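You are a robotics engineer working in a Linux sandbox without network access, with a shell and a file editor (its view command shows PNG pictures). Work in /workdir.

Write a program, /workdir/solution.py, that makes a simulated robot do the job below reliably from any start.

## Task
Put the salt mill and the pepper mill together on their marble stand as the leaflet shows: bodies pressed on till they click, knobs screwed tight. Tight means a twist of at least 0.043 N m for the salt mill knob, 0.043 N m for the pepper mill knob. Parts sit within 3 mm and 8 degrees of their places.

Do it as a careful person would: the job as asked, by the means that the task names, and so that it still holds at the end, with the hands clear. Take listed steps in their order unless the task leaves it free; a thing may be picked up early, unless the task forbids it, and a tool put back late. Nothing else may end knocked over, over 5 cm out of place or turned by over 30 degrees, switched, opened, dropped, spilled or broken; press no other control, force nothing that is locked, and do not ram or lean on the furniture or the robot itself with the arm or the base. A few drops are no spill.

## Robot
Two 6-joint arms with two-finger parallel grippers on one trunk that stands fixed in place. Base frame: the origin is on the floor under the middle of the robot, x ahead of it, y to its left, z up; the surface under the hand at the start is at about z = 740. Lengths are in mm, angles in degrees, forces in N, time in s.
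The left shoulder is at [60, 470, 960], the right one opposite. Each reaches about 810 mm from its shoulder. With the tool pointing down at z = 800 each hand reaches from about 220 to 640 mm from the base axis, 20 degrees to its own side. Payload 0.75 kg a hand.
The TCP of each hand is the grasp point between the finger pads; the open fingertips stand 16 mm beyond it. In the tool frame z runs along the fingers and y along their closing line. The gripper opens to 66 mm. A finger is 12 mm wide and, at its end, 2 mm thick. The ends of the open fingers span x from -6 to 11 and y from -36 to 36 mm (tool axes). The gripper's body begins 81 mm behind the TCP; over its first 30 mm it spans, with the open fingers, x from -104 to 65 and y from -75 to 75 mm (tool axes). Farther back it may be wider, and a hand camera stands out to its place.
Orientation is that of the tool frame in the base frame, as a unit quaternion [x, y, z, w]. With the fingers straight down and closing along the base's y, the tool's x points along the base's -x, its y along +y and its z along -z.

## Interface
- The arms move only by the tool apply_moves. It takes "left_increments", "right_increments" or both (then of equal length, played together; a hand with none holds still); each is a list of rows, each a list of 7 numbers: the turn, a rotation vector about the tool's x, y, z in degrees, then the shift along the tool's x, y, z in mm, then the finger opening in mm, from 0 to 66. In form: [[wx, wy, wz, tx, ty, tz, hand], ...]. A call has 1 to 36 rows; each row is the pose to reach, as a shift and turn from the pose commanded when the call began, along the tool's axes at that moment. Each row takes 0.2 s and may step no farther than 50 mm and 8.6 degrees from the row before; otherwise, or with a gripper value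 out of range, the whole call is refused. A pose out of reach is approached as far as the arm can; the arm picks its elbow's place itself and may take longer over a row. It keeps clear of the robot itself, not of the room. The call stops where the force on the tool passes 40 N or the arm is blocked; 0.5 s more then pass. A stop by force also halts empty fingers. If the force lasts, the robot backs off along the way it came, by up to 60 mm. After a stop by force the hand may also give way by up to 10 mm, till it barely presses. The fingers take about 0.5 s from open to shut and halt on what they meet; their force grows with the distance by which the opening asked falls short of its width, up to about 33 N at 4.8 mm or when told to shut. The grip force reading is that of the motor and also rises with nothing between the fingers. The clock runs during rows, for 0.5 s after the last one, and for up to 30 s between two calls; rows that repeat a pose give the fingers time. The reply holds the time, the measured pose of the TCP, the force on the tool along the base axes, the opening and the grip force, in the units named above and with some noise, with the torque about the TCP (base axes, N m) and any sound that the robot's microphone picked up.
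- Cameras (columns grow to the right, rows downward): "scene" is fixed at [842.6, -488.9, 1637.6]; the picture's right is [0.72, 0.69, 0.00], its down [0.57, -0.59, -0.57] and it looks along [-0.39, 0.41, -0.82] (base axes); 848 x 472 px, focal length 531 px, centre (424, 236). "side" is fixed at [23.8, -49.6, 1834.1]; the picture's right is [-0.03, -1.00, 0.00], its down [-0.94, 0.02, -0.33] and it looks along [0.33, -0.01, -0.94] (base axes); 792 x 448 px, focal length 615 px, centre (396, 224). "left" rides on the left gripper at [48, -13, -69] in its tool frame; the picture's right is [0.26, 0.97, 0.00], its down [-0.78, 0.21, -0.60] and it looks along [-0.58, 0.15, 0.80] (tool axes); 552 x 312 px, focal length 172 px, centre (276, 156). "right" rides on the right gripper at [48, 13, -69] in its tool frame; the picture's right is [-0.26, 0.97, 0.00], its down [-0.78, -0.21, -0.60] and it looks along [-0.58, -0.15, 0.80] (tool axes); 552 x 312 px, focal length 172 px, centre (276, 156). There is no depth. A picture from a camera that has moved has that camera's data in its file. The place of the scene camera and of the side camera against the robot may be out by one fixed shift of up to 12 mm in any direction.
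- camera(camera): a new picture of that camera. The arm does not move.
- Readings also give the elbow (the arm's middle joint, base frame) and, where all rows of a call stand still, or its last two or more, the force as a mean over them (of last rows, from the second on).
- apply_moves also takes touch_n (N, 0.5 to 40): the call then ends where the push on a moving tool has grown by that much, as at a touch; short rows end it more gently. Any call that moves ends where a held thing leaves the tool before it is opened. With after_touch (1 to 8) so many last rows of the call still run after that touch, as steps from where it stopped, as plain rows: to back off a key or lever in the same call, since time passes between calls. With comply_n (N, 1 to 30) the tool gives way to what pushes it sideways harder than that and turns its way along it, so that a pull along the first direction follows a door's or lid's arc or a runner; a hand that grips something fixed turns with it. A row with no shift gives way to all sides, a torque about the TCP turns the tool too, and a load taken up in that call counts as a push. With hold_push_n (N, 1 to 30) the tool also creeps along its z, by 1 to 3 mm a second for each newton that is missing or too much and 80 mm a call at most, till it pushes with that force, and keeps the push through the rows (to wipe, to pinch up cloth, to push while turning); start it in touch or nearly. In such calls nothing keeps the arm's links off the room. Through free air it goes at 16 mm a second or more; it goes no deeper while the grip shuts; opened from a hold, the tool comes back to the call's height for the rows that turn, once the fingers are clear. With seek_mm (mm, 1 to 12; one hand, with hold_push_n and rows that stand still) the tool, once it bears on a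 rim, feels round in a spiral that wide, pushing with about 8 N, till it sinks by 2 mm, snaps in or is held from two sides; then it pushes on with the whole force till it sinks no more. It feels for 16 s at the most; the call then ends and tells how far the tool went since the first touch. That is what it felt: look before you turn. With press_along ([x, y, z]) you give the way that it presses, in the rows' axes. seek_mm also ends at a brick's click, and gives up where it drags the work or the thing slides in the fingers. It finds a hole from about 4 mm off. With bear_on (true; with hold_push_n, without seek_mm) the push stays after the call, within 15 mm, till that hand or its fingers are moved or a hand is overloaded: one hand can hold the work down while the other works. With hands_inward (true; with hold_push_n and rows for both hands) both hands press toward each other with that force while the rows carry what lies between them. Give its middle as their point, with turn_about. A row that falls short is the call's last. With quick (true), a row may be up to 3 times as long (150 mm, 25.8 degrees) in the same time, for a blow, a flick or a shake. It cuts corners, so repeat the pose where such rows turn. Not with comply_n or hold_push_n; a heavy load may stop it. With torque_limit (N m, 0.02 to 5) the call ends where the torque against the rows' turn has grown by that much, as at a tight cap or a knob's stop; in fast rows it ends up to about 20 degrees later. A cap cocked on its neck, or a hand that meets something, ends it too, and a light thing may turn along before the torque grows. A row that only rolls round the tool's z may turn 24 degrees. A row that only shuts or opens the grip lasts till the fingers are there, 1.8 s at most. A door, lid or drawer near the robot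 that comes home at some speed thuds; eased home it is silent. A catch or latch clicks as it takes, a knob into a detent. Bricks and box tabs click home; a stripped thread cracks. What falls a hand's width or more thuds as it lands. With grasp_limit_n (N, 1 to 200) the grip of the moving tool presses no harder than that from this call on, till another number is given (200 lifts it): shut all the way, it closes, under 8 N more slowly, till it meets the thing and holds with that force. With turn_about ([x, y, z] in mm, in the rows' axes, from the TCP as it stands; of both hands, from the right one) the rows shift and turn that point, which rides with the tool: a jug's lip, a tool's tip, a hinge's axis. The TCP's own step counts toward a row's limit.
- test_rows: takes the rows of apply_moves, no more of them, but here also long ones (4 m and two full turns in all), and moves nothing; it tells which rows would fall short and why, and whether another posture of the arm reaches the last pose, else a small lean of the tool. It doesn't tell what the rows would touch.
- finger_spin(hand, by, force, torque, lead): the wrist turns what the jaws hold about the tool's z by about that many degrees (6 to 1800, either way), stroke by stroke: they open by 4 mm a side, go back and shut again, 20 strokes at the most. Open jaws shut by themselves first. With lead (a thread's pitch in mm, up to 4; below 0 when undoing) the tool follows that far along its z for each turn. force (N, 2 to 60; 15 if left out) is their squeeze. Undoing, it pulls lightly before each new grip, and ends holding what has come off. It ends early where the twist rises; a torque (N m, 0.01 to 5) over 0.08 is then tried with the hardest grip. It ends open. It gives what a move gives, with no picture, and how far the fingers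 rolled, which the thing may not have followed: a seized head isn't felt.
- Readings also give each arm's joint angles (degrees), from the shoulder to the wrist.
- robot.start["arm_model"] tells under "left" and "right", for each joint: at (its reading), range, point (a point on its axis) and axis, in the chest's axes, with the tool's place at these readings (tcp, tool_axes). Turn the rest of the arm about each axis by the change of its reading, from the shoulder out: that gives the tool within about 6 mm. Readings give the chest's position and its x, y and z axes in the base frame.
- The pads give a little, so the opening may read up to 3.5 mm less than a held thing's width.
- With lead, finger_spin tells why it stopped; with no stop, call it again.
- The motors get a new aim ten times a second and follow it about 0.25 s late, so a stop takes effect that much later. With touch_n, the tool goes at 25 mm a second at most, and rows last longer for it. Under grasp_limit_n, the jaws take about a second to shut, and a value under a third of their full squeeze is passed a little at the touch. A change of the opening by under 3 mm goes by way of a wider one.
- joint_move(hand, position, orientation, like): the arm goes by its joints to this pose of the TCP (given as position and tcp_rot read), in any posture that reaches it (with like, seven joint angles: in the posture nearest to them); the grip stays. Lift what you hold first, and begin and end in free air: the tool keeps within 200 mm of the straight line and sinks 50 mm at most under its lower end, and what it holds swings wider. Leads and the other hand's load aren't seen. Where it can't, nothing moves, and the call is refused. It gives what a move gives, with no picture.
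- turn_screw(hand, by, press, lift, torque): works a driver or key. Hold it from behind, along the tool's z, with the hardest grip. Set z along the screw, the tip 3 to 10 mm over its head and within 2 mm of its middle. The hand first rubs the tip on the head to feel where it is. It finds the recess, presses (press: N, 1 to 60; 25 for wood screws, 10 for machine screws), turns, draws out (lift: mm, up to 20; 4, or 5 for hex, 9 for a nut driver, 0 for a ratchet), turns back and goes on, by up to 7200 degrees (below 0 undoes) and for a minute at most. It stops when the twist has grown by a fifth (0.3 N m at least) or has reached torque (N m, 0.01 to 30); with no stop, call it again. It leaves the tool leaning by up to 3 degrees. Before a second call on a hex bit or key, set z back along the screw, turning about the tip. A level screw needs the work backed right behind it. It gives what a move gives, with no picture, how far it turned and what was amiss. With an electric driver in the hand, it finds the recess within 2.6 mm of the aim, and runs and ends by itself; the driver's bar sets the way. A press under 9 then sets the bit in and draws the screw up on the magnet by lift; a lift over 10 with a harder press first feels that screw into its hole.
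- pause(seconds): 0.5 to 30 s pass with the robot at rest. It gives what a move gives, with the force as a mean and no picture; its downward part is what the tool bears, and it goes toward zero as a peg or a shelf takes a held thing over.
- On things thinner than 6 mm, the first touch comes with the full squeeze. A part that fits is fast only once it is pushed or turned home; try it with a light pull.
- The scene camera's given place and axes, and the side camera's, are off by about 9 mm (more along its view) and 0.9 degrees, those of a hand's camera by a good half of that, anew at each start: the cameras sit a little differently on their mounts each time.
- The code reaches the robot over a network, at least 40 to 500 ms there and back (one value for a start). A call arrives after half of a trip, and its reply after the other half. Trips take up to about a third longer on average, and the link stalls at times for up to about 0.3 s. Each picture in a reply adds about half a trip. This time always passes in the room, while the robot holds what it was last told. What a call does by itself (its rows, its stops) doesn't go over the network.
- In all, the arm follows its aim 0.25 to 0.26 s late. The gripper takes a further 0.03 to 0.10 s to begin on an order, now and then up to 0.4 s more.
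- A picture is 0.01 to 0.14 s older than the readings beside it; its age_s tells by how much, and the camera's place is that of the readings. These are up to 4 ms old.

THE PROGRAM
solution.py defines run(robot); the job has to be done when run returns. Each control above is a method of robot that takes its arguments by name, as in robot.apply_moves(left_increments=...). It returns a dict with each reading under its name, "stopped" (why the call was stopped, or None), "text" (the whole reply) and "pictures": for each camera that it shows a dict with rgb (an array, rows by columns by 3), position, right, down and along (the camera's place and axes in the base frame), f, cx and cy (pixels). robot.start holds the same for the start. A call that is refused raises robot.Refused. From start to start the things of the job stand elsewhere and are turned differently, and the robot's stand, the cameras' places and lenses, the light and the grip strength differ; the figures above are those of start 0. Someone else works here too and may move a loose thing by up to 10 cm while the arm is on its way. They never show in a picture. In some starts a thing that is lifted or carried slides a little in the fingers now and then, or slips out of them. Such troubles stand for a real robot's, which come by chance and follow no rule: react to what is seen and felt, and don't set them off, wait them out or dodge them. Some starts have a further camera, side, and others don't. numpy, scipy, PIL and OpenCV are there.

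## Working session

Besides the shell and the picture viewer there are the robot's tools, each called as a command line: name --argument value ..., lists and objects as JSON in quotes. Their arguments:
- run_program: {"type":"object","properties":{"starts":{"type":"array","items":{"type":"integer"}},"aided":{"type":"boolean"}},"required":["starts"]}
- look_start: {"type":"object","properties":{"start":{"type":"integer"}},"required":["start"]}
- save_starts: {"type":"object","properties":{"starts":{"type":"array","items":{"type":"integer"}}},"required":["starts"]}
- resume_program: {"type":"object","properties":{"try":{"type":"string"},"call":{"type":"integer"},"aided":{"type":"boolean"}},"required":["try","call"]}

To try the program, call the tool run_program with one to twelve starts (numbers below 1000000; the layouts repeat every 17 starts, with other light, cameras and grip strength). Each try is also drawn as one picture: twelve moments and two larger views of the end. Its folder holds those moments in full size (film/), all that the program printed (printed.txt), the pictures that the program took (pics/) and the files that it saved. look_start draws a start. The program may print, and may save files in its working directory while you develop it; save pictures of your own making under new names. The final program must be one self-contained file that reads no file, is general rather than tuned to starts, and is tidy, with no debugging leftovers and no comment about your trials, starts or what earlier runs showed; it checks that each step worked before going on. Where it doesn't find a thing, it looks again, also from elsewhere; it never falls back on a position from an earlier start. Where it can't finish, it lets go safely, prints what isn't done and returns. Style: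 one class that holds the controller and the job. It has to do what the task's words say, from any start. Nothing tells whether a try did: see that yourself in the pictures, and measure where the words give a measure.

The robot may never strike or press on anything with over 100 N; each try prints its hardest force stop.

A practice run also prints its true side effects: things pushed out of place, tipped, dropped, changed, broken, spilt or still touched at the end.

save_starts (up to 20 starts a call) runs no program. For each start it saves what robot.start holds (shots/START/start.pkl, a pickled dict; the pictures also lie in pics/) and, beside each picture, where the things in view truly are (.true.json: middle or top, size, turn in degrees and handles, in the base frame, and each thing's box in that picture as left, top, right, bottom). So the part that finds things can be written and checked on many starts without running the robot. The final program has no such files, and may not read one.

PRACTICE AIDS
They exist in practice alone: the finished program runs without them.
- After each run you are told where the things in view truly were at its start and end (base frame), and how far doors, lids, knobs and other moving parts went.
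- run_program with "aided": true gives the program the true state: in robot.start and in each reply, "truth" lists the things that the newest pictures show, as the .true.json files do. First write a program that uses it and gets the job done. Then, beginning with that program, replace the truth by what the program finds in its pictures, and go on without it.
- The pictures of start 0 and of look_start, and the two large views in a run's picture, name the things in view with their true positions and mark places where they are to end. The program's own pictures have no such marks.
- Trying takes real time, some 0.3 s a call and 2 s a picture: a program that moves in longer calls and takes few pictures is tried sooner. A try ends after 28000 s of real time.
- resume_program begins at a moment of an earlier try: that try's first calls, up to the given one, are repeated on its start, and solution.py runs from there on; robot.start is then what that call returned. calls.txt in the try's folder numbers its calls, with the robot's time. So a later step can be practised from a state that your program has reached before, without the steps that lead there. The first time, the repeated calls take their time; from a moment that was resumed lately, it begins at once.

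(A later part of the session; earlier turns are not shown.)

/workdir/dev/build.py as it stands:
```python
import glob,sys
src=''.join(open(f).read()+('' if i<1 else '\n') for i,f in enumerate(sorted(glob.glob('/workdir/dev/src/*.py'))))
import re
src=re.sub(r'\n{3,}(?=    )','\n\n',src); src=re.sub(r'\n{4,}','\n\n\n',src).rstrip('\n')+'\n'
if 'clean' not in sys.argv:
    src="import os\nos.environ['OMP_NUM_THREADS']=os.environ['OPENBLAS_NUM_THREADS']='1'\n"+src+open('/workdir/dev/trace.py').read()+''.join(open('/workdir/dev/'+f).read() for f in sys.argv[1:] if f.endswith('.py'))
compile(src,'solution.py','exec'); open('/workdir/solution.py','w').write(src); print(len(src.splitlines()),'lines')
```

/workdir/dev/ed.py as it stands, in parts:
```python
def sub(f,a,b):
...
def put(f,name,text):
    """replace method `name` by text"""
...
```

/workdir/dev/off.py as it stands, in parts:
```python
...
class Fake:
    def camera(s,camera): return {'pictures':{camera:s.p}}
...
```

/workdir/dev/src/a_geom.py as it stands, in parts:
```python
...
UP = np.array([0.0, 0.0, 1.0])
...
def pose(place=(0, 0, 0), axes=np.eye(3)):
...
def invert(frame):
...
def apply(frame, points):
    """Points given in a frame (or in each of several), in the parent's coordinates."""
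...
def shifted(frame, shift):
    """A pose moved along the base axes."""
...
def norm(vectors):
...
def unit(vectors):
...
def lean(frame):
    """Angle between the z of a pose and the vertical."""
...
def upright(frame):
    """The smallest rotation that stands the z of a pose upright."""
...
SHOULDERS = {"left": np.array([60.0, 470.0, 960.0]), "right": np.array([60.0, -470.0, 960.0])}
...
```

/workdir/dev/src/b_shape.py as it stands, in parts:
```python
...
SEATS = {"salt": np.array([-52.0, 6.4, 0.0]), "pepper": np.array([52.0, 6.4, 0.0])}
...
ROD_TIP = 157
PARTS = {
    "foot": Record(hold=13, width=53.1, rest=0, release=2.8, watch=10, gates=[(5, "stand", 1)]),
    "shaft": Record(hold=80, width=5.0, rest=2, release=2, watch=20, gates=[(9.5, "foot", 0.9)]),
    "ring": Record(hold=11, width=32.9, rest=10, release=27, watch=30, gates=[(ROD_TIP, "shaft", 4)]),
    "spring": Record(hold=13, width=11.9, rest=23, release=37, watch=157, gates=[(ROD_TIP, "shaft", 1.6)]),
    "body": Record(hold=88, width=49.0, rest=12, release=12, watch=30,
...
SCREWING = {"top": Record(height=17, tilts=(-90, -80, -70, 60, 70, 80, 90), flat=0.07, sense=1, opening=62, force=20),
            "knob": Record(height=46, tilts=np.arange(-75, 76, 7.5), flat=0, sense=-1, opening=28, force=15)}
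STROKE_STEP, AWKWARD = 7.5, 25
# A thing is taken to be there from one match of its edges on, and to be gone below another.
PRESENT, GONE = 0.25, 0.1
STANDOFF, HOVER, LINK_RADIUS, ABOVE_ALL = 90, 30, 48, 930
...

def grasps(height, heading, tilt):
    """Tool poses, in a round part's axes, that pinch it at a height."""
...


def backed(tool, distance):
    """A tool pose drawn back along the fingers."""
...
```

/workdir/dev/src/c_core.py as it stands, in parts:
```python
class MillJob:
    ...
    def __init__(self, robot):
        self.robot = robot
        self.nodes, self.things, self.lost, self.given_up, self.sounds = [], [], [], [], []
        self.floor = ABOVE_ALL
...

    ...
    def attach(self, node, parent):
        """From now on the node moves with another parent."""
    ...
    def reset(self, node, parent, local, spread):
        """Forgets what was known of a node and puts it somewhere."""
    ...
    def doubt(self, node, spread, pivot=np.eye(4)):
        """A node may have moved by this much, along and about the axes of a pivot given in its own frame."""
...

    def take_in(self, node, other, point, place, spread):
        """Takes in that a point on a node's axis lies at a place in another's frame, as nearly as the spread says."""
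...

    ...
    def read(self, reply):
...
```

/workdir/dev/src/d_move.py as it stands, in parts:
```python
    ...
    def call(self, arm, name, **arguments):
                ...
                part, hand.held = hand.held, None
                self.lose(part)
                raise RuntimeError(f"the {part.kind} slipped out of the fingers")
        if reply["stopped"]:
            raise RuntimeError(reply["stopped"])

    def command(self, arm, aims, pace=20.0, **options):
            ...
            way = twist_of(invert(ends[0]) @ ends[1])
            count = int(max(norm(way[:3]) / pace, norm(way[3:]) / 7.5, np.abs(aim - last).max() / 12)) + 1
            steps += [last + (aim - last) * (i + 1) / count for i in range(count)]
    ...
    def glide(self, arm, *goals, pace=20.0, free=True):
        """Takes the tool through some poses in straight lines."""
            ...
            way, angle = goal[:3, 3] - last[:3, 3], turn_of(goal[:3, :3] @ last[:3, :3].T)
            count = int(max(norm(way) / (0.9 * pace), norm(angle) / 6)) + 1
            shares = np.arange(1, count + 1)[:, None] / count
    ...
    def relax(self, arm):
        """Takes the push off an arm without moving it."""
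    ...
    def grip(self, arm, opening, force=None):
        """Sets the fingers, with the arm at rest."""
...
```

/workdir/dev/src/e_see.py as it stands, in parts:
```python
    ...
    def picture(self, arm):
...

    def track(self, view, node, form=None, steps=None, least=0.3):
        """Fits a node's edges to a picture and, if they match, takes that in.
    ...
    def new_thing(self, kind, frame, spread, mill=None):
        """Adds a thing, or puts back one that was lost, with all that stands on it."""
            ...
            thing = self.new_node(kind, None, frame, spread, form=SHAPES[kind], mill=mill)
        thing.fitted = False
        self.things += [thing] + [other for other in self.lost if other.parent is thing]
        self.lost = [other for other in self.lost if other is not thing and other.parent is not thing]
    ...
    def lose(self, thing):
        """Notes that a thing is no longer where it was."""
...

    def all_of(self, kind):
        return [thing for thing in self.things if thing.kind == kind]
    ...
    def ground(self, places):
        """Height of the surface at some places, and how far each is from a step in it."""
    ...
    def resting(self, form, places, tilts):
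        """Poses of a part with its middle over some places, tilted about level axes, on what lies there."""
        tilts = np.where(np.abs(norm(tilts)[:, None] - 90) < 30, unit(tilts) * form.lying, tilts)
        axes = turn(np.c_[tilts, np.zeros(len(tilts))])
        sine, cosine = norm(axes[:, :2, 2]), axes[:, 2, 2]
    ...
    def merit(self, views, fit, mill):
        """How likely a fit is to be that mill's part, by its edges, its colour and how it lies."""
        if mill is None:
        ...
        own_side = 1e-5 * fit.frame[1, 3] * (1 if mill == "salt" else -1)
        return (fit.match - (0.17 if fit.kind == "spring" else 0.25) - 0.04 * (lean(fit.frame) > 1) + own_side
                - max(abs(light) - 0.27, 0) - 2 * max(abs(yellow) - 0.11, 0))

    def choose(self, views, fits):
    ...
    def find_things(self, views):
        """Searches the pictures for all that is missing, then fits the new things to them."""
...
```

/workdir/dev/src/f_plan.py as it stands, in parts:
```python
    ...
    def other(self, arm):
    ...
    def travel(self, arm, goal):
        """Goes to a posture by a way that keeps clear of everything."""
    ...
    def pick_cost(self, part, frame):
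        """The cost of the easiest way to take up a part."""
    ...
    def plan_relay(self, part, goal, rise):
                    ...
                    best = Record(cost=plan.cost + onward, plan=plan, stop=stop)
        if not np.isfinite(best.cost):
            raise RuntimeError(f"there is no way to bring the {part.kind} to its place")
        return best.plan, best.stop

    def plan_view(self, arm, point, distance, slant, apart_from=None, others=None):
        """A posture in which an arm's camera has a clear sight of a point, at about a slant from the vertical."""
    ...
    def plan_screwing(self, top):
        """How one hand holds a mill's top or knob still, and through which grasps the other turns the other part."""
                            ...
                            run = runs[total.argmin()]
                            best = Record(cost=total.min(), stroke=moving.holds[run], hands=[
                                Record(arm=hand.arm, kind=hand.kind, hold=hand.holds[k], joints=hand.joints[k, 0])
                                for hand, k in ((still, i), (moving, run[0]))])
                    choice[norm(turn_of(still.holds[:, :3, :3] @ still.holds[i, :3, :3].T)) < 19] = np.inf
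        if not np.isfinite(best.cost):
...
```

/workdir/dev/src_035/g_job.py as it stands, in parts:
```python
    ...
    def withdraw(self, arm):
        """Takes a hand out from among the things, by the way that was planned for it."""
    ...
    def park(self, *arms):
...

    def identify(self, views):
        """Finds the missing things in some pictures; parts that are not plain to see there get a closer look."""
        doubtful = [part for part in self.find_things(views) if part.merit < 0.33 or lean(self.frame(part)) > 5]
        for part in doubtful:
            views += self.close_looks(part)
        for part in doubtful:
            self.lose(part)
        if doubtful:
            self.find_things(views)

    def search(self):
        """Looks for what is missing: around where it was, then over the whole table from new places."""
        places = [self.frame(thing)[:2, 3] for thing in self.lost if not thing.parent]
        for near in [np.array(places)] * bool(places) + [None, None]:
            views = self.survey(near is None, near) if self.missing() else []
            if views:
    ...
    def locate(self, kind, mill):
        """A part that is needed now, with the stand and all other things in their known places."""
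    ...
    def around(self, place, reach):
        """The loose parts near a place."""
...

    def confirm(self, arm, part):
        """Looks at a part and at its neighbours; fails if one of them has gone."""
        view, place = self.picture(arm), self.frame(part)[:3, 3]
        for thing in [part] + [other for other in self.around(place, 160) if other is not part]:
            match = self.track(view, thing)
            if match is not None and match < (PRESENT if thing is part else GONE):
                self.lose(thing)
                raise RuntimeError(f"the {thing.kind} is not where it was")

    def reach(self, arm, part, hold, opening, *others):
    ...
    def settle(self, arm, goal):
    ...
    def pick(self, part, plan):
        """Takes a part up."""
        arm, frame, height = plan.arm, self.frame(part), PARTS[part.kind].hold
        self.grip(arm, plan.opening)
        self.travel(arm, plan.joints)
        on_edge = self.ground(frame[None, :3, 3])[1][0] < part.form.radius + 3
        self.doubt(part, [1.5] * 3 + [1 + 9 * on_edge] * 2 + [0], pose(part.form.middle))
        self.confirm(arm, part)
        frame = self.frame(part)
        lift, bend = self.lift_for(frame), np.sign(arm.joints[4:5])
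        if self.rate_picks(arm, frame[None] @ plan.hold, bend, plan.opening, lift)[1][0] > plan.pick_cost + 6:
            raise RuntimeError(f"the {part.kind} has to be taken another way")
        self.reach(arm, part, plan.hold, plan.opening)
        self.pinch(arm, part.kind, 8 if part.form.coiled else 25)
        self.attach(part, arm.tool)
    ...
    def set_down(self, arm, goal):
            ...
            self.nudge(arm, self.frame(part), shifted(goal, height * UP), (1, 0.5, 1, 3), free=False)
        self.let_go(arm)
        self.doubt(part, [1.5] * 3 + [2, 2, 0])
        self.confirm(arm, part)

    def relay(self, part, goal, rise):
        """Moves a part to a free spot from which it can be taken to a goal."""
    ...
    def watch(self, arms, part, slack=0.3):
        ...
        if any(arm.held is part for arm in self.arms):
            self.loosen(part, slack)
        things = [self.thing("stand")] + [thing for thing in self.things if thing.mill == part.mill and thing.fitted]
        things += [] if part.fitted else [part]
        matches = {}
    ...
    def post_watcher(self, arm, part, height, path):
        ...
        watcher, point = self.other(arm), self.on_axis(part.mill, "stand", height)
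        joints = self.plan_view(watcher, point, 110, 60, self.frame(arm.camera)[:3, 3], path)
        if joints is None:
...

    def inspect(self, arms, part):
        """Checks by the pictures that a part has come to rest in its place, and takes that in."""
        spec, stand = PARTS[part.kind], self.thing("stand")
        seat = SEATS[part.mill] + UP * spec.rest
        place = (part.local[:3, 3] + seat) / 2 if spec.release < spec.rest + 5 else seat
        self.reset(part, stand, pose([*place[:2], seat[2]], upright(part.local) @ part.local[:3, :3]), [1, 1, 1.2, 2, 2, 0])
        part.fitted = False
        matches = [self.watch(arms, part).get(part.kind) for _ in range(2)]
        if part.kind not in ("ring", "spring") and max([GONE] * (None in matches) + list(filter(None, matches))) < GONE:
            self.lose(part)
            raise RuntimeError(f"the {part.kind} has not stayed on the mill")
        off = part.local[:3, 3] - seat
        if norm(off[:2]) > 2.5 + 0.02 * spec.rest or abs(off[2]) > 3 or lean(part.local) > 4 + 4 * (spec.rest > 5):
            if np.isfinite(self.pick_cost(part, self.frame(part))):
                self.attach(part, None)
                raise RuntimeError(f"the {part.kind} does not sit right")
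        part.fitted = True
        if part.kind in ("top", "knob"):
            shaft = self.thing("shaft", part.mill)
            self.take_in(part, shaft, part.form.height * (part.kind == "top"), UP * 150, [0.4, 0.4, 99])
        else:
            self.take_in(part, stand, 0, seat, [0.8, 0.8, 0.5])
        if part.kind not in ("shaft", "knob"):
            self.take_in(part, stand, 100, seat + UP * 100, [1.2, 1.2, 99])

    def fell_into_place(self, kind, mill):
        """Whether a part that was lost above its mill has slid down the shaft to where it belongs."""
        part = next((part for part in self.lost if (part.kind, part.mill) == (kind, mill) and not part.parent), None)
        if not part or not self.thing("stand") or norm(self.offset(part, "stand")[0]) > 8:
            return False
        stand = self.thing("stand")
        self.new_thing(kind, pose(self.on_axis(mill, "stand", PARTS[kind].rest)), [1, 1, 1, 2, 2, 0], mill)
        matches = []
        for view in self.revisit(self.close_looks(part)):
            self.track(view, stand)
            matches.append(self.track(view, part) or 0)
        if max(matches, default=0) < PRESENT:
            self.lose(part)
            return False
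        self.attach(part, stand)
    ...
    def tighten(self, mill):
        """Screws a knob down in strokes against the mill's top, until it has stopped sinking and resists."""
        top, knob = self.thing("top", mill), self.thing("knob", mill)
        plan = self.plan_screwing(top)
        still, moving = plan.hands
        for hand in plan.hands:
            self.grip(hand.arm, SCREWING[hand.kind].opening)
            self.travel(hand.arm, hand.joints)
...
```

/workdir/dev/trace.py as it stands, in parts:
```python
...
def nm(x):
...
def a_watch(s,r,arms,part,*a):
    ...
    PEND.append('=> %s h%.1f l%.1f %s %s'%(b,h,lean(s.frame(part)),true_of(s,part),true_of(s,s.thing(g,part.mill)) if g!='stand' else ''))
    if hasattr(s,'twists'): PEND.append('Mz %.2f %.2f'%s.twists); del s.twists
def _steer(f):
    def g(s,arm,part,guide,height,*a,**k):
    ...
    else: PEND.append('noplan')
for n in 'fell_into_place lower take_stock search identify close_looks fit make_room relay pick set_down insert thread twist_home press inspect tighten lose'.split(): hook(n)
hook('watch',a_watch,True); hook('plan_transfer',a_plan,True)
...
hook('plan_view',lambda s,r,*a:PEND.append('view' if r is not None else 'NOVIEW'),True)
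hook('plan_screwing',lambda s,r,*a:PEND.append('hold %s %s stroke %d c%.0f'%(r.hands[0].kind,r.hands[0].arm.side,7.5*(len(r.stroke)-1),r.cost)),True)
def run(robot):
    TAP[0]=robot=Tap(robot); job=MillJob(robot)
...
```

```bash
cd /workdir/dev; cat > x2.py <<'EOF'
from ed import *
# --- thresholds and tables
sub('b_','PRESENT, GONE = 0.25, 0.1','PRESENT, GONE = 0.2, 0.08')
sub('b_','"spring": Record(hold=13, width=11.9, rest=23, release=37,','"spring": Record(hold=16, width=11.9, rest=23, release=34,')
sub('e_','form=None, steps=None, least=0.3):','form=None, steps=None, least=0.22):')
sub('e_','''        tilts = np.where(np.abs(norm(tilts)[:, None] - 90) < 30, unit(tilts) * form.lying, tilts)
''','''        sizes = norm(tilts)[:, None]
        tilts = np.where(np.abs(sizes - 90) < 30, unit(tilts) * form.lying, tilts * (sizes > 6))
''')
sub('e_','''        thing.fitted = False
        self.things += [thing]''','''        thing.fitted, thing.merit, thing.turns = False, 1, 0
        self.things += [thing]''')
sub('e_','''        return (fit.match - (0.17 if fit.kind == "spring" else 0.25) - 0.04 * (lean(fit.frame) > 1) + own_side
                - max(abs(light) - 0.27, 0) - 2 * max(abs(yellow) - 0.11, 0))
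''','''        merit = (fit.match - (0.17 if fit.kind == "spring" else 0.25) - 0.04 * (lean(fit.frame) > 1) + own_side
                 - max(abs(light) - 0.27, 0) - 2 * max(abs(yellow) - 0.11, 0))
        return merit * 0.5 ** sum(kind == fit.kind and norm(fit.frame[:3, 3] - at) < 10 for kind, at in self.misses)
''')
sub('e_','''        """How likely a fit is to be that mill's part, by its edges, its colour and how it lies."""''',
 '''        """How likely a fit is to be that mill's part, by its edges, its colour, how it lies and any misses there."""''')
sub('e_','''    def all_of(self, kind):''','''    def miss(self, thing, trouble):
        """Fails, noting that a thing was looked or felt for in vain."""
        self.misses.append((thing.kind, self.frame(thing)[:3, 3]))
        self.lose(thing)
        raise RuntimeError(f"the {thing.kind} {trouble}")

    def all_of(self, kind):''')
sub('c_','self.nodes, self.things, self.lost, self.given_up, self.sounds = [], [], [], [], []','self.nodes, self.things, self.lost, self.misses, self.given_up, self.sounds = [], [], [], [], [], []')
sub('c_','''    def take_in(self, node, other''','''    def jostle(self, mill, spread):
        """What stands of a mill may have shifted sideways as a whole."""
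        spans = np.zeros((len(self.cov), 2))
        for part in self.things:
            if part.fitted and part.mill == mill:
                spans[part.at][:3] = spread * part.local[:2, :3].T
        self.cov += spans @ spans.T

    def take_in(self, node, other''')
sub('d_','norm(way[3:]) / 7.5,','norm(way[3:]) / 8.2,')
sub('d_','norm(angle) / 6))','norm(angle) / 7.6))')
sub('f_','''        if not np.isfinite(best.cost):
            raise RuntimeError(f"there is no way to bring the {part.kind} to its place")
''','''        if not np.isfinite(best.cost):
            self.miss(part, "cannot be brought to its place")
''')
put('g_','close_looks','''
    def close_looks(self, part, slant):
        """Pictures of a part from two sides, each placed by the sure things in it, and with the part's match."""
        point, views = apply(self.frame(part), part.form.middle), []
        near, far = sorted(self.arms, key=lambda arm: norm(SHOULDERS[arm.side] - point))
        for arm in (near, far, near, far):
            joints = None if len(views) == 2 or arm.held else self.plan_view(
                arm, point, viewing_distance(part), slant, views[0].camera[:3, 3] if views else None)
            if joints is not None:
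                self.park(self.other(arm))
                self.travel(arm, joints)
                views.append(self.picture(arm))
                self.get_bearings(views[-1], part)
        self.park(*self.arms)
        return views

    def get_bearings(self, view, part):
        """Fits the sure things near a camera to its picture, the nearest first, and then a part."""
        def distance(thing):
            return norm(apply(self.frame(thing), thing.form.middle) - view.camera[:3, 3])

        for thing in sorted(self.things, key=distance):
            if thing is not part and thing.kind not in ("leaflet", "socket") and distance(thing) < 330:
                if not self.doubtful(thing):
                    self.track(view, thing)
        view.match = self.track(view, part) or 0
        view.camera = self.frame(view.arm.camera)

    def doubtful(self, thing):
        return thing.kind in PARTS and not thing.fitted and (thing.merit < 0.33 or lean(self.frame(thing)) > 3)
''')
put('g_','identify','''
    def identify(self, views):
        """Finds the missing things in some pictures; parts that are not plain to see there get a closer look."""
        looked_at = [np.zeros(3)]
        for rounds_left in (3, 2, 1, 0):
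            doubtful = list(filter(self.doubtful, self.find_things(views)))
            fresh = [part for part in doubtful if norm(looked_at - self.frame(part)[:3, 3]).min() > 40]
            if not fresh or not rounds_left:
                return
            for part in fresh:
                looked_at.append(self.frame(part)[:3, 3])
                views += self.close_looks(part, 40)
            for part in doubtful:
                self.lose(part)
''')
sub('b_','''def grasps(height''','''def viewing_distance(part):
    return 75 if part.form.size < 20 else 110


def grasps(height''')
put('g_','confirm','''
    def confirm(self, arm, part):
        """Looks at a part and at its neighbours; fails if one of them has gone."""
        view, place = self.picture(arm), self.frame(part)[:3, 3]
        for thing in [part] + [other for other in self.around(place, 160) if other is not part]:
            match = self.track(view, thing)
            if match is not None and match < (PRESENT if thing is part else GONE * (not thing.form.coiled)):
                self.miss(thing, "is not where it was")
''')
sub('g_','''                self.lose(part)
                raise RuntimeError(f"the {part.kind} is not where it was")
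''','''                self.miss(part, "is not where it was")
''')
put('g_','pinch','''
    def pinch(self, arm, part, force):
        """Shuts the fingers; fails unless they meet something as wide as the part."""
        self.grip(arm, 0, force)
        if abs(arm.width - PARTS[part.kind].width) > 4:
            if part.fitted:
                raise RuntimeError(f"the fingers have missed the {part.kind}")
            self.miss(part, "is not between the fingers")

    def unsettle(self, part):
        """A resting part may have shifted a little, and have tipped if it is at an edge."""
        frame = self.frame(part)
        on_edge = self.ground(frame[None, :3, 3])[1][0] < part.form.radius + 3
        spread = [1.5, 1.5, 0.2 + 1.3 * on_edge, 1 + 9 * on_edge, 1 + 9 * on_edge, 2]
        self.doubt(part, spread, invert(frame) @ pose(apply(frame, part.form.middle)))
''')
sub('g_','''        arm, frame, height = plan.arm, self.frame(part), PARTS[part.kind].hold
''','''        arm, height = plan.arm, PARTS[part.kind].hold
''')
sub('g_','''        on_edge = self.ground(frame[None, :3, 3])[1][0] < part.form.radius + 3
        self.doubt(part, [1.5] * 3 + [1 + 9 * on_edge] * 2 + [0], pose(part.form.middle))
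''','''        self.unsettle(part)
''')
sub('g_','> plan.pick_cost + 6:','> plan.pick_cost + 10:')
sub('g_','self.pinch(arm, part.kind, 8 if','self.pinch(arm, part, 8 if')
sub('g_','''        self.let_go(arm)
        self.doubt(part, [1.5] * 3 + [2, 2, 0])
        self.confirm(arm, part)''','''        self.let_go(arm)
        spun = upright(self.frame(part)) @ self.frame(part)[:3, :3] if lean(goal) < 45 else goal[:3, :3]
        self.reset(part, None, pose([*self.frame(part)[:2, 3], goal[2, 3]], spun), [1.5, 1.5, 0.5, 0.5, 0.5, 0])
        self.unsettle(part)
        self.confirm(arm, part)''')
sub('g_','''            self.loosen(part, slack)
        things =''','''            self.loosen(part, slack)
        self.jostle(part.mill, 0.25)
        things =''')
sub('g_','''        joints = self.plan_view(watcher, point, 110, 60, self.frame(arm.camera)[:3, 3], path)''',
'''        slant = 75 if height == ROD_TIP else 60
        joints = self.plan_view(watcher, point, viewing_distance(part), slant, self.frame(arm.camera)[:3, 3], path)''')
put('g_','inspect','''
    def inspect(self, arms, part):
        """Checks by the pictures that a part has come to rest in its place."""
        spec, stand = PARTS[part.kind], self.thing("stand")
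        seat = SEATS[part.mill] + UP * spec.rest
        place = (part.local[:3, 3] + seat) / 2 if spec.release < spec.rest + 5 else seat
        spun = upright(part.local) @ part.local[:3, :3]
        self.reset(part, stand, pose([*place[:2], seat[2]], spun), [1, 1, 1.2, 2, 2, 0])
        self.jostle(part.mill, 0.8)
        if max(self.watch(arms, part).get(part.kind, 0) for _ in range(2)) < PRESENT:
            self.lose(part)
            raise RuntimeError(f"the {part.kind} is not to be seen in its place")
        self.accept(part)

    def accept(self, part):
        """Takes in that a part is on its mill; fails if it was seen to sit wrongly and can be taken off again."""
        spec, stand = PARTS[part.kind], self.thing("stand")
        seat = SEATS[part.mill] + UP * spec.rest
        off = part.local[:3, 3] - seat
        if norm(off[:2]) > 4 + 0.02 * spec.rest or abs(off[2]) > 3 or lean(part.local) > 4 + 4 * (spec.rest > 5):
            if np.isfinite(self.pick_cost(part, self.frame(part))):
                self.attach(part, None)
                raise RuntimeError(f"the {part.kind} does not sit right")
        part.fitted = True
        if part.kind in ("top", "knob"):
            shaft = self.thing("shaft", part.mill)
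            self.take_in(part, shaft, part.form.height * (part.kind == "top"), UP * 150, [0.4, 0.4, 99])
        elif part.kind == "foot":
            self.take_in(part, stand, 0, seat, [1.2, 1.2, 0.5])
        else:
            foot = self.thing("foot", part.mill)
            self.take_in(part, foot, 0, UP * spec.rest, [0.6, 0.6, 0.5])
        if part.kind not in ("shaft", "knob"):
            self.take_in(part, stand, 100, seat + UP * 100, [1.6, 1.6, 99])
''')
put('g_','fell_into_place','''
    def fell_into_place(self, kind, mill):
        """Whether a part that was lost on or above its mill turns out to be where it belongs."""
        part = next((part for part in self.lost if (part.kind, part.mill) == (kind, mill) and not part.parent), None)
        if not part or not self.thing("stand") or norm(self.offset(part, "stand")[0]) > 8:
            return False
        self.new_thing(kind, np.eye(4), np.zeros(6), mill)
        self.reset(part, self.thing("stand"), pose(SEATS[mill] + UP * PARTS[kind].rest), [1, 1, 1.2, 2, 2, 0])
        if max((view.match for view in self.close_looks(part, 60)), default=0) < PRESENT:
            self.lose(part)
        elif kind != "body" or self.clicked():
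            self.accept(part)
        return part.fitted
''')
put('g_','tighten','''
    def stroke(self, plan, top, knob, gripping):
        """One turn of the hand and back again; gives the twist that was read between the two hands."""
        arm, spec = plan.moving.arm, SCREWING[plan.moving.kind]
        tools = self.frame(top) @ plan.stroke
        self.settle(arm, tools[0])
        if gripping:
            self.pinch(arm, self.thing(plan.moving.kind, top.mill), spec.force)
            knob.turns += STROKE_STEP * (len(tools) - 1) / 360
        arm.way_out = [backed(self.frame(arm.tool), 70)]
        self.glide(arm, *shifted(tools[1:], -UP * (plan.moving.kind == "knob")), free=False)
        twist_read = spec.sense * (plan.still.arm.moment[2] - arm.moment[2])
        self.grip(arm, spec.opening)
        self.glide(arm, *tools[-2::-1])
        self.doubt(knob, [0.1, 0.1, 0.5, 0.2, 0.2, 0])
        self.watch(self.arms, knob)
        return twist_read

    def tighten(self, mill):
        """Screws a knob down in strokes against the mill's top, until it has run out of thread and resists."""
        top, knob = self.thing("top", mill), self.thing("knob", mill)
        if not top or not knob:
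            self.locate("stand", None)
            return self.tighten(mill)
        plan = self.plan_screwing(top)
        for hand in (plan.still, plan.moving):
            self.grip(hand.arm, SCREWING[hand.kind].opening)
            self.travel(hand.arm, hand.joints)
            self.watch([hand.arm], knob)
            self.reach(hand.arm, top, hand.hold, SCREWING[hand.kind].opening, knob)
            if hand is plan.still:
                self.pinch(hand.arm, self.thing(hand.kind, mill), SCREWING[hand.kind].force)
                self.relax(hand.arm)
        idle = np.mean([self.stroke(plan, top, knob, False) for _ in range(3)])
        twists, most = [], max(knob.turns + 3, THREAD_TURNS + 4)
        while len(twists) < 3 or knob.turns < (THREAD_TURNS if np.mean(twists[-3:]) > idle + 0.06 else most):
            twists.append(self.stroke(plan, top, knob, True))
        self.withdraw(plan.moving.arm)
        if self.sounds[-1:] == ["pop"]:
            self.press(plan.still.arm, top)
        self.park(*self.arms)
        self.doubt(knob, [0.1, 0.1, 2, 0.2, 0.2, 0])
        self.close_looks(knob, 75)
        if apply(invert(self.frame(top)), self.frame(knob)[:3, 3])[2] > top.form.height + 2.5:
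            raise RuntimeError(f"the {mill} knob has not gone down")
''')
sub('g_','''        top, knob = self.thing("top", mill), self.thing("knob", mill)
        if not top or not knob:
            self.locate("stand", None)
            return self.tighten(mill)
''','''        self.locate("stand", None)
        top, knob = self.thing("top", mill), self.thing("knob", mill)
''')
sub('f_','''                            best = Record(cost=total.min(), stroke=moving.holds[run], hands=[
                                Record(arm=hand.arm, kind=hand.kind, hold=hand.holds[k], joints=hand.joints[k, 0])
                                for hand, k in ((still, i), (moving, run[0]))])
''','''                            best = Record(cost=total.min(), stroke=moving.holds[run])
                            best.still, best.moving = (
                                Record(arm=hand.arm, kind=hand.kind, hold=hand.holds[k], joints=hand.joints[k, 0])
                                for hand, k in ((still, i), (moving, run[0])))
''')
sub('b_','STROKE_STEP, AWKWARD = 7.5, 25','STROKE_STEP, THREAD_TURNS, AWKWARD = 7.5, 8, 25')
s=open('trace.py').read()
s=s.replace("    if hasattr(s,'twists'): PEND.append('Mz %.2f %.2f'%s.twists); del s.twists\n","")
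s=s.replace("(r.hands[0].kind,r.hands[0].arm.side,","(r.still.kind,r.still.arm.side,")
s=s.replace("def run(robot):","""hook('stroke',lambda s,r,plan,top,knob,g:PEND.append('TW %.2f turns %.1f gap %.1f'%(r,knob.turns,apply(invert(s.frame(top)),s.frame(knob)[:3,3])[2]-top.form.height)),True)
hook('get_bearings',lambda s,r,view,part:PEND.append('=> %s %s l%.0f %s'%(nm(part),apply(s.frame(part),part.form.middle).round(1),lean(s.frame(part)),true_of(s,part))),True)
def run(robot):""")
open('trace.py','w').write(s)
EOF
python x2.py && python build.py; grep -n "def upright" -A6 src/a_geom.py; grep -n "def lean" -A4 src/a_geom.py; ls ../runs/035_start0; cat tr2.py
```

```text
2213 lines
104:def upright(frame):
105-    """The smallest rotation that stands the z of a pose upright."""
106-    return turn(unit(np.cross(frame[:3, 2] + [1e-9, 0, 0], UP)) * lean(frame))
107-
108-
109-def pointing(heading, tilt):
110-    """Tool axes with the fingers down, raised by the tilt towards the heading."""
99:def lean(frame):
100-    """Angle between the z of a pose and the vertical."""
101-    return np.arccos(np.clip(frame[..., 2, 2], -1, 1)) / RAD
102-
103-
calls.txt
film
film.png
log.pkl
pics
printed.txt
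solution.py
trace.txt
tracks.pkl
"""compact trace: python tr2.py RUN [lo hi] [v]"""
import sys,re,glob
run=sys.argv[1]; f=glob.glob(f'/workdir/runs/{run}*/trace.txt')[0]; nums=[int(a) for a in sys.argv[2:] if a.isdigit()] or [0,99999]
for l in open(f):
    try: n=int(l[:4])
    except ValueError: print(l.rstrip()[:200]); continue
    if not nums[0]<=n<=nums[1]: continue
    if 'v' in sys.argv: print(re.sub(' +',' ',re.sub(r'(?<!\d)0\.','.',l.rstrip()))[:330])
    elif re.search(r'^ *\d+ (fit|make_room|tighten|take_st|END|search)|!!|HEARD|STOPPED|REFUSED|found|relay|set_down|lose(?!_)',l) : print(re.sub(' +',' ',l.rstrip())[:200])
```

```bash
cd /workdir/dev; cat > x3.py <<'EOF'
from ed import *
sub('g_','''        spun = upright(self.frame(part)) @ self.frame(part)[:3, :3] if lean(goal) < 45 else goal[:3, :3]
        self.reset(part, None, pose([*self.frame(part)[:2, 3], goal[2, 3]], spun), [1.5, 1.5, 0.5, 0.5, 0.5, 0])
''','''        self.reset(part, None, pose([*self.frame(part)[:2, 3], goal[2, 3]], goal[:3, :3]), [1, 1, 1, 0.5, 0.5, 0])
''')
EOF
python x3.py; echo "MillJob.tighten=lambda s,mill:None" > notight.py; python build.py notight.py
```

```text
2213 lines
```

run_program --starts '[1,2,3,4,5,8,9,10,11,12,13,14]' --aided true

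```text
start 1: the simulator could not run this start; take another

start 2: the program ran to its end; ended at 2563 s after 1643 calls; force stops 0; side effects: none; picture: runs/036_start2/film.png
truly, at the start (base frame, mm): marble mill stand middle [331.0, -54.0, 751.0], turned -89.0 degrees; salt mill foot middle [531.0, 69.0, 756.0], turned -118.0 degrees; salt mill shaft middle [536.0, 223.0, 831.0], turned -90.0 degrees; salt burr ring middle [317.0, 240.0, 749.0], turned 39.0 degrees; mill spring middle [504.0, 239.0, 763.0], turned -179.0 degrees; mill bush middle [377.0, 372.0, 750.0], turned 9.0 degrees; salt mill top middle [621.0, 242.0, 757.0], turned -9.0 degrees; pepper mill foot middle [565.0, -27.0, 749.0], turned -167.0 degrees; pepper mill shaft middle [536.0, -313.0, 831.0], turned -90.0 degrees; pepper burr ring middle [553.0, -140.0, 749.0], turned -62.0 degrees; mill spring middle [583.0, -357.0, 746.0], turned -13.0 degrees; mill bush middle [603.0, -323.0, 748.0], turned 8.0 degrees; pepper mill top middle [355.0, -469.0, 763.0], turned -42.0 degrees; salt mill body middle [418.0, 211.0, 802.0], turned 77.0 degrees; salt mill knob middle [305.0, 176.0, 750.0], turned -22.0 degrees; pepper mill body middle [472.0, -399.0, 802.0], turned 73.0 degrees
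truly, at the end (base frame, mm): marble mill stand middle [331.0, -54.0, 751.0], turned -89.0 degrees; salt mill foot middle [279.0, 477.0, 749.0], turned 161.0 degrees; salt mill shaft middle [279.0, 477.0, 819.0], turned 75.0 degrees; salt burr ring middle [279.0, 477.0, 759.0], turned 63.0 degrees; mill spring middle [279.0, 477.0, 774.0], turned 120.0 degrees; mill bush middle [279.0, 477.0, 853.0], turned 40.0 degrees; salt mill top middle [279.0, 476.0, 870.0], turned 75.0 degrees; pepper mill foot middle [338.0, -106.0, 767.0], turned -56.0 degrees; pepper mill shaft middle [338.0, -106.0, 837.0], turned -173.0 degrees; pepper burr ring middle [339.0, -106.0, 777.0], turned -47.0 degrees; mill spring middle [583.0, -357.0, 746.0], turned -13.0 degrees; mill bush middle [603.0, -323.0, 748.0], turned 8.0 degrees; pepper mill top middle [355.0, -469.0, 763.0], turned -42.0 degrees; salt mill body middle [279.0, 477.0, 802.0], turned 130.0 degrees; salt mill knob middle [279.0, 477.0, 902.0], turned -5.0 degrees; pepper mill body middle [472.0, -399.0, 802.0], turned 73.0 degrees
n: the knob cannot be put down as it is held.
Setting down: the knob cannot be put down as it is held.
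Setting down: the knob cannot be put down as it is held.
Setting down: the knob cannot be put down as it is held.
Setting down: the knob cannot be put down as it is held.
Setting down: the knob cannot be put down as it is held.
salt knob: the knob cannot be brought to its place.
Setting down: the knob cannot be put down as it is held.
Setting down: the knob cannot be put down as it is held.
Setting down: the knob cannot be put down as it is held.
Setting down: the knob cannot be put down as it is held.
Setting down: the knob cannot be put down as it is held.
Setting down: the knob cannot be put down as it is held.
Setting down: the knob cannot be put down as it is held.
Setting down: the knob cannot be put down as it is held.
Setting down: the knob cannot be put down as it is held.
Setting down: the knob cannot be put down as it is held.
Setting down: the knob cannot be put down as it is held.
Setting down: the knob cannot be put down as it is held.
Setting down: the knob cannot be put down as it is held.
Setting down: the knob cannot be put down as it is held.
Setting down: the knob cannot be put down as it is held.
Setting down: the knob cannot be put down as it is held.
Setting down: the knob cannot be put down as it is held.
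Setting down: the knob cannot be put down as it is held.
Setting down: the knob cannot be put down as it is held.
Setting down: the knob cannot be put down as it is held.
Setting down: the knob cannot be put down as it is held.
Setting down: the knob cannot be put down as it is held.
Setting down: the knob cannot be put down as it is held.
Setting down: the knob cannot be put down as it is held.
Setting down: the knob cannot be put down as it is held.
Setting down: the knob cannot be put down as it is held.
Setting down: the knob cannot be put down as it is held.
Setting down: the knob cannot be put down as it is held.
Setting down: the knob cannot be put down as it is held.
Setting down: the knob cannot be put down as it is held.
Setting down: the knob cannot be put down as it is held.
Setting down: the knob cannot be put down as it is held.
salt knob: the knob cannot be brought to its place.
salt knob: the knob cannot be brought to its place.
salt knob: the knob cannot be brought to its place.
Not done: pepper spring, pepper body, pepper bush, pepper top, salt knob, salt knob's tightening, pepper knob, pepper knob's tightening.

start 3: the simulator could not run this start; take another

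start 4: the simulator could not run this start; take another

start 5: the simulator could not run this start; take another

start 8: the program ran to its end; ended at 1801 s after 1339 calls; force stops 2, the hardest at 40 N; side effects: none; picture: runs/036_start8/film.png
truly, at the start (base frame, mm): marble mill stand middle [504.0, 104.0, 751.0], turned -90.0 degrees; salt mill foot middle [412.0, 550.0, 749.0], turned -149.0 degrees; salt mill shaft middle [532.0, 375.0, 831.0], turned -92.0 degrees; salt burr ring middle [528.0, 248.0, 761.0], turned 61.0 degrees; mill spring middle [490.0, 347.0, 763.0], turned 26.0 degrees; mill bush middle [313.0, 223.0, 748.0], turned 158.0 degrees; salt mill top middle [345.0, 428.0, 769.0], turned 8.0 degrees; pepper mill foot middle [337.0, -332.0, 749.0], turned -174.0 degrees; pepper mill shaft middle [536.0, -163.0, 831.0], turned -90.0 degrees; pepper burr ring middle [403.0, 41.0, 749.0], turned 179.0 degrees; mill spring middle [594.0, -142.0, 751.0], turned -141.0 degrees; mill bush middle [414.0, -337.0, 748.0], turned -14.0 degrees; pepper mill top middle [572.0, -74.0, 769.0], turned 129.0 degrees; salt mill body middle [493.0, 458.0, 802.0], turned -121.0 degrees; salt mill knob middle [287.0, 139.0, 750.0], turned -3.0 degrees; pepper mill body middle [548.0, -295.0, 802.0], turned 25.0 degrees
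truly, at the end (base frame, mm): marble mill stand middle [504.0, 104.0, 751.0], turned -90.0 degrees; salt mill foot middle [510.0, 156.0, 767.0], turned -49.0 degrees; salt mill shaft middle [510.0, 157.0, 837.0], turned 148.0 degrees; salt burr ring middle [510.0, 157.0, 777.0], turned -161.0 degrees; mill spring middle [510.0, 157.0, 792.0], turned -176.0 degrees; mill bush middle [510.0, 156.0, 871.0], turned 43.0 degrees; salt mill top middle [510.0, 156.0, 888.0], turned 147.0 degrees; pepper mill foot middle [511.0, 52.0, 767.0], turned 28.0 degrees; pepper mill shaft middle [511.0, 53.0, 837.0], turned -5.0 degrees; pepper burr ring middle [511.0, 52.0, 777.0], turned 174.0 degrees; mill spring middle [511.0, 52.0, 792.0], turned -75.0 degrees; mill bush middle [511.0, 52.0, 871.0], turned -135.0 degrees; pepper mill top middle [511.0, 52.0, 888.0], turned 85.0 degrees; salt mill body middle [510.0, 156.0, 820.0], turned 90.0 degrees; salt mill knob middle [510.0, 157.0, 920.0], turned -113.0 degrees; pepper mill body middle [511.0, 52.0, 820.0], turned -172.0 degrees
Looking round: stopped (right hand): the force on the tool passed its limit at 40 N (the readings are from after the stop); the commanded pose is now the measured one.
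pepper body: stopped (right hand): the force on the tool passed its limit at 40 N (the readings are from after the stop); the commanded pose is now the measured one.
pepper body: the body slipped out of the fingers.
pepper body: stopped (right hand): the held thing left the tool; the commanded pose is now the measured one.
Both mills are together, their knobs tight.

start 9: the simulator could not run this start; take another

start 10: the program ran to its end; ended at 1947 s after 1315 calls; force stops 0; side effects: none; picture: runs/036_start10/film.png
truly, at the start (base frame, mm): marble mill stand middle [477.0, -42.0, 751.0], turned -99.0 degrees; salt mill foot middle [343.0, -1.0, 749.0], turned -108.0 degrees; salt mill shaft middle [536.0, 223.0, 831.0], turned -90.0 degrees; salt burr ring middle [401.0, 104.0, 761.0], turned 117.0 degrees; mill spring middle [283.0, 173.0, 751.0], turned -168.0 degrees; mill bush middle [589.0, 350.0, 750.0], turned -40.0 degrees; salt mill top middle [349.0, 340.0, 769.0], turned -156.0 degrees; pepper mill foot middle [342.0, -106.0, 749.0], turned 56.0 degrees; pepper mill shaft middle [536.0, -313.0, 831.0], turned -90.0 degrees; pepper burr ring middle [596.0, -379.0, 757.0], turned 92.0 degrees; mill spring middle [294.0, -332.0, 751.0], turned -74.0 degrees; mill bush middle [588.0, 22.0, 748.0], turned 10.0 degrees; pepper mill top middle [308.0, -445.0, 757.0], turned 111.0 degrees; salt mill body middle [510.0, 391.0, 790.0], turned 24.0 degrees; salt mill knob middle [443.0, 309.0, 762.0], turned -88.0 degrees; pepper mill body middle [450.0, -222.0, 802.0], turned 42.0 degrees
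truly, at the end (base frame, mm): marble mill stand middle [477.0, -42.0, 751.0], turned -99.0 degrees; salt mill foot middle [491.0, 9.0, 767.0], turned 3.0 degrees; salt mill shaft middle [491.0, 8.0, 837.0], turned 174.0 degrees; salt burr ring middle [491.0, 8.0, 777.0], turned 68.0 degrees; mill spring middle [491.0, 8.0, 792.0], turned 85.0 degrees; mill bush middle [491.0, 8.0, 871.0], turned -116.0 degrees; salt mill top middle [491.0, 8.0, 888.0], turned 84.0 degrees; pepper mill foot middle [475.0, -94.0, 767.0], turned -164.0 degrees; pepper mill shaft middle [536.0, -313.0, 831.0], turned -90.0 degrees; pepper burr ring middle [596.0, -379.0, 757.0], turned 92.0 degrees; mill spring middle [294.0, -332.0, 751.0], turned -74.0 degrees; mill bush middle [383.0, 216.0, 764.0], turned 153.0 degrees; pepper mill top middle [308.0, -445.0, 757.0], turned 111.0 degrees; salt mill body middle [491.0, 9.0, 820.0], turned -115.0 degrees; salt mill knob middle [491.0, 8.0, 920.0], turned 110.0 degrees; pepper mill body middle [450.0, -222.0, 802.0], turned 42.0 degrees
pepper shaft: the shaft is not between the fingers.
pepper shaft: the shaft is not between the fingers.
pepper shaft: the shaft is not between the fingers.
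pepper shaft: the shaft is not between the fingers.
pepper shaft: the shaft is not between the fingers.
pepper shaft: the shaft has to be taken another way.
Not done: pepper shaft, pepper ring, pepper spring, pepper body, pepper bush, pepper top, pepper knob, pepper knob's tightening.

start 11: the simulator could not run this start; take another

start 12: the simulator could not run this start; take another

start 13: the program ran to its end; ended at 1766 s after 1169 calls; force stops 0; side effects: none; picture: runs/036_start13/film.png
truly, at the start (base frame, mm): marble mill stand middle [494.0, -40.0, 751.0], turned -80.0 degrees; salt mill foot middle [350.0, 387.0, 749.0], turned -4.0 degrees; salt mill shaft middle [536.0, 223.0, 831.0], turned -90.0 degrees; salt burr ring middle [371.0, -17.0, 749.0], turned 120.0 degrees; mill spring middle [448.0, 166.0, 763.0], turned 51.0 degrees; mill bush middle [478.0, 385.0, 748.0], turned -180.0 degrees; salt mill top middle [544.0, 380.0, 763.0], turned -17.0 degrees; pepper mill foot middle [456.0, -218.0, 761.0], turned -97.0 degrees; pepper mill shaft middle [536.0, -313.0, 831.0], turned -90.0 degrees; pepper burr ring middle [438.0, -287.0, 761.0], turned 158.0 degrees; mill spring middle [602.0, -408.0, 751.0], turned 94.0 degrees; mill bush middle [323.0, -97.0, 748.0], turned 75.0 degrees; pepper mill top middle [388.0, -469.0, 763.0], turned 26.0 degrees; salt mill body middle [625.0, 248.0, 790.0], turned -69.0 degrees; salt mill knob middle [301.0, 104.0, 750.0], turned -25.0 degrees; pepper mill body middle [532.0, -499.0, 790.0], turned -69.0 degrees
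truly, at the end (base frame, mm): marble mill stand middle [494.0, -40.0, 751.0], turned -80.0 degrees; salt mill foot middle [491.0, 11.0, 767.0], turned -154.0 degrees; salt mill shaft middle [492.0, 11.0, 837.0], turned -147.0 degrees; salt burr ring middle [491.0, 11.0, 777.0], turned 30.0 degrees; mill spring middle [491.0, 11.0, 792.0], turned -12.0 degrees; mill bush middle [492.0, 11.0, 871.0], turned -129.0 degrees; salt mill top middle [492.0, 11.0, 888.0], turned -147.0 degrees; pepper mill foot middle [509.0, -91.0, 767.0], turned -57.0 degrees; pepper mill shaft middle [509.0, -91.0, 837.0], turned -141.0 degrees; pepper burr ring middle [509.0, -91.0, 777.0], turned -144.0 degrees; mill spring middle [509.0, -92.0, 792.0], turned 150.0 degrees; mill bush middle [510.0, -91.0, 871.0], turned 151.0 degrees; pepper mill top middle [509.0, -91.0, 888.0], turned -51.0 degrees; salt mill body middle [491.0, 11.0, 820.0], turned -130.0 degrees; salt mill knob middle [492.0, 11.0, 920.0], turned -145.0 degrees; pepper mill body middle [509.0, -91.0, 820.0], turned 78.0 degrees
pepper body: the body slipped out of the fingers.
Both mills are together, their knobs tight.

start 14: the simulator could not run this start; take another
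```

```bash
cd /workdir/runs; ls -d 036*; for d in 036*; do echo $d $(ls $d | tr '\n' ' '); tail -n 1 $d/trace.txt 2>/dev/null | cut -c1-150; done; free -m; df -h /workdir /tmp | cat; du -sh /workdir/runs
```

```text
036_start1
036_start10
036_start11
036_start12
036_start13
036_start14
036_start2
036_start3
036_start4
036_start5
036_start8
036_start9
036_start1 pics printed.txt solution.py trace.txt
 184   lose Pspring 
036_start10 calls.txt film film.png log.pkl pics printed.txt solution.py trace.txt tracks.pkl
1314 END t1947 r3288 c538
036_start11 pics printed.txt solution.py trace.txt
  94  identify [t90 r77 c3]
036_start12 pics printed.txt solution.py trace.txt
  94     . view
036_start13 calls.txt film film.png log.pkl pics printed.txt solution.py trace.txt tracks.pkl
1168 END t1766 r3298 c258
036_start14 pics printed.txt solution.py trace.txt
  94  identify [t98 r81 c3]
036_start2 calls.txt film film.png log.pkl pics printed.txt solution.py trace.txt tracks.pkl
1642 END t2563 r3994 c350
036_start3 pics printed.txt solution.py trace.txt
  94  identify [t97 r97 c3]
036_start4 pics printed.txt solution.py trace.txt
  94  identify [t110 r113 c3]
036_start5 pics printed.txt solution.py trace.txt
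  94  identify [t118 r119 c3]
036_start8 calls.txt film film.png log.pkl pics printed.txt solution.py trace.txt tracks.pkl
1333 END t1801 r3530 c240
036_start9 pics printed.txt solution.py trace.txt
  94  identify [t102 r103 c3]
               total        used        free      shared  buff/cache   available
Mem:            3984         359        3579          13         271        3625
Swap:              0           0           0
Filesystem      Size  Used Avail Use% Mounted on
/dev/vda        252G  3.0G   79G   4% /
/dev/vda        252G  3.0G   79G   4% /
1.4G	/workdir/runs
```

```bash
cd /workdir/dev; python tr2.py 036_start2 | uniq -f1 | head -70
```

```text
 4 take_stock [t7 r5 c1]
 94 found Psha0.33 Ssha0.28 Pfoo0.47 Sfoo0.37/17 Stop0.27 Ptop0.48/18 Pbus0.36 Sbus0.29 Pbod0.56 Sbod0.43 Skno0.32 Pkno0.30 Srin0.47 Prin0.42 Sspr0.11 Pspr0.16/90 missing []
 184 lose Pshaft
 184 lose Sshaft
 184 lose Sfoot
 184 lose Stop
 184 lose Ptop
 184 lose Sbush
 184 lose Sknob
 184 lose Pknob
 184 lose Sspring
 184 lose Pspring
 184 found Ssha0.47 Psha0.40 Sfoo0.40/16 Stop0.34 Ptop0.43/12 Sbus0.32/10 Pkno0.51 Skno0.36 Sspr0.33 Pspr0.28/90 missing []
 184 fit foot salt [t327 r1411 c172]
 241 fit foot pepper [t438 r1564 c176]
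 291 fit shaft salt [t511 r1671 c180]
 338 fit shaft pepper [t587 r1773 c187]
 397 fit ring salt [t683 r1892 c197]
 397 relay Sring 160 [t683 r1894 c199]
 413 set_down left
 479 fit ring pepper [t818 r2036 c209]
 526 fit spring salt [t889 r2089 c213]
 543 REFUSED joint_move it found no way there; nothing moved
 584 fit spring pepper [t981 r2188 c219]
 584 relay Pspring 153 [t981 r2188 c219]
 584 lose Pspring
 584 !! the spring cannot be brought to its place
 584 fit spring pepper [t981 r2189 c219]
 609 found Pspr0.18/90 missing []
 617 lose Pspring
 617 found Pspr0.09/91 missing []
 617 relay Pspring 153 [t1034 r2238 c223]
 617 lose Pspring
 617 !! the spring cannot be brought to its place
 617 fit spring pepper [t1034 r2238 c223]
 642 found Pspr0.15/90 missing []
 650 lose Pspring
 650 found Pspr0.05/87 missing []
 654 !! the spring has to be taken another way
 656 fit spring pepper [t1102 r2291 c227]
 656 relay Pspring 153 [t1102 r2291 c227]
 659 !! the spring has to be taken another way
 661 fit spring pepper [t1142 r2340 c252]
 664 lose Pspring
 664 !! the spring is not where it was
 666 fit spring pepper [t1153 r2351 c254]
 692 found Pspr0.13/90 missing []
 700 lose Pspring
 700 found Pspr0.04/94 missing []
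 700 relay Pspring 153 [t1206 r2397 c257]
 700 lose Pspring
 700 !! the spring cannot be brought to its place
 700 fit body salt [t1206 r2397 c257]
 721 found Pspr0.08/90 missing []
 730 lose Pspring
 730 found Pspr0.07/94 missing []
 786 HEARD snap
 797 fit bush salt [t1355 r2561 c266]
 852 fit top salt [t1437 r2672 c272]
 911 fit knob salt [t1523 r2781 c276]
1076 HEARD pop
1163 !! the knob does not go on
1165 HEARD snap
1169 set_down left [t1816 r3470 c293]
1169 !! the knob cannot be put down as it is held
1169 set_down left [t1816 r3470 c293]
1169 !! the knob cannot be put down as it is held
1169 set_down left [t1816 r3470 c293]
1169 !! the knob cannot be put down as it is held
1169 set_down left [t1816 r3470 c293]
```

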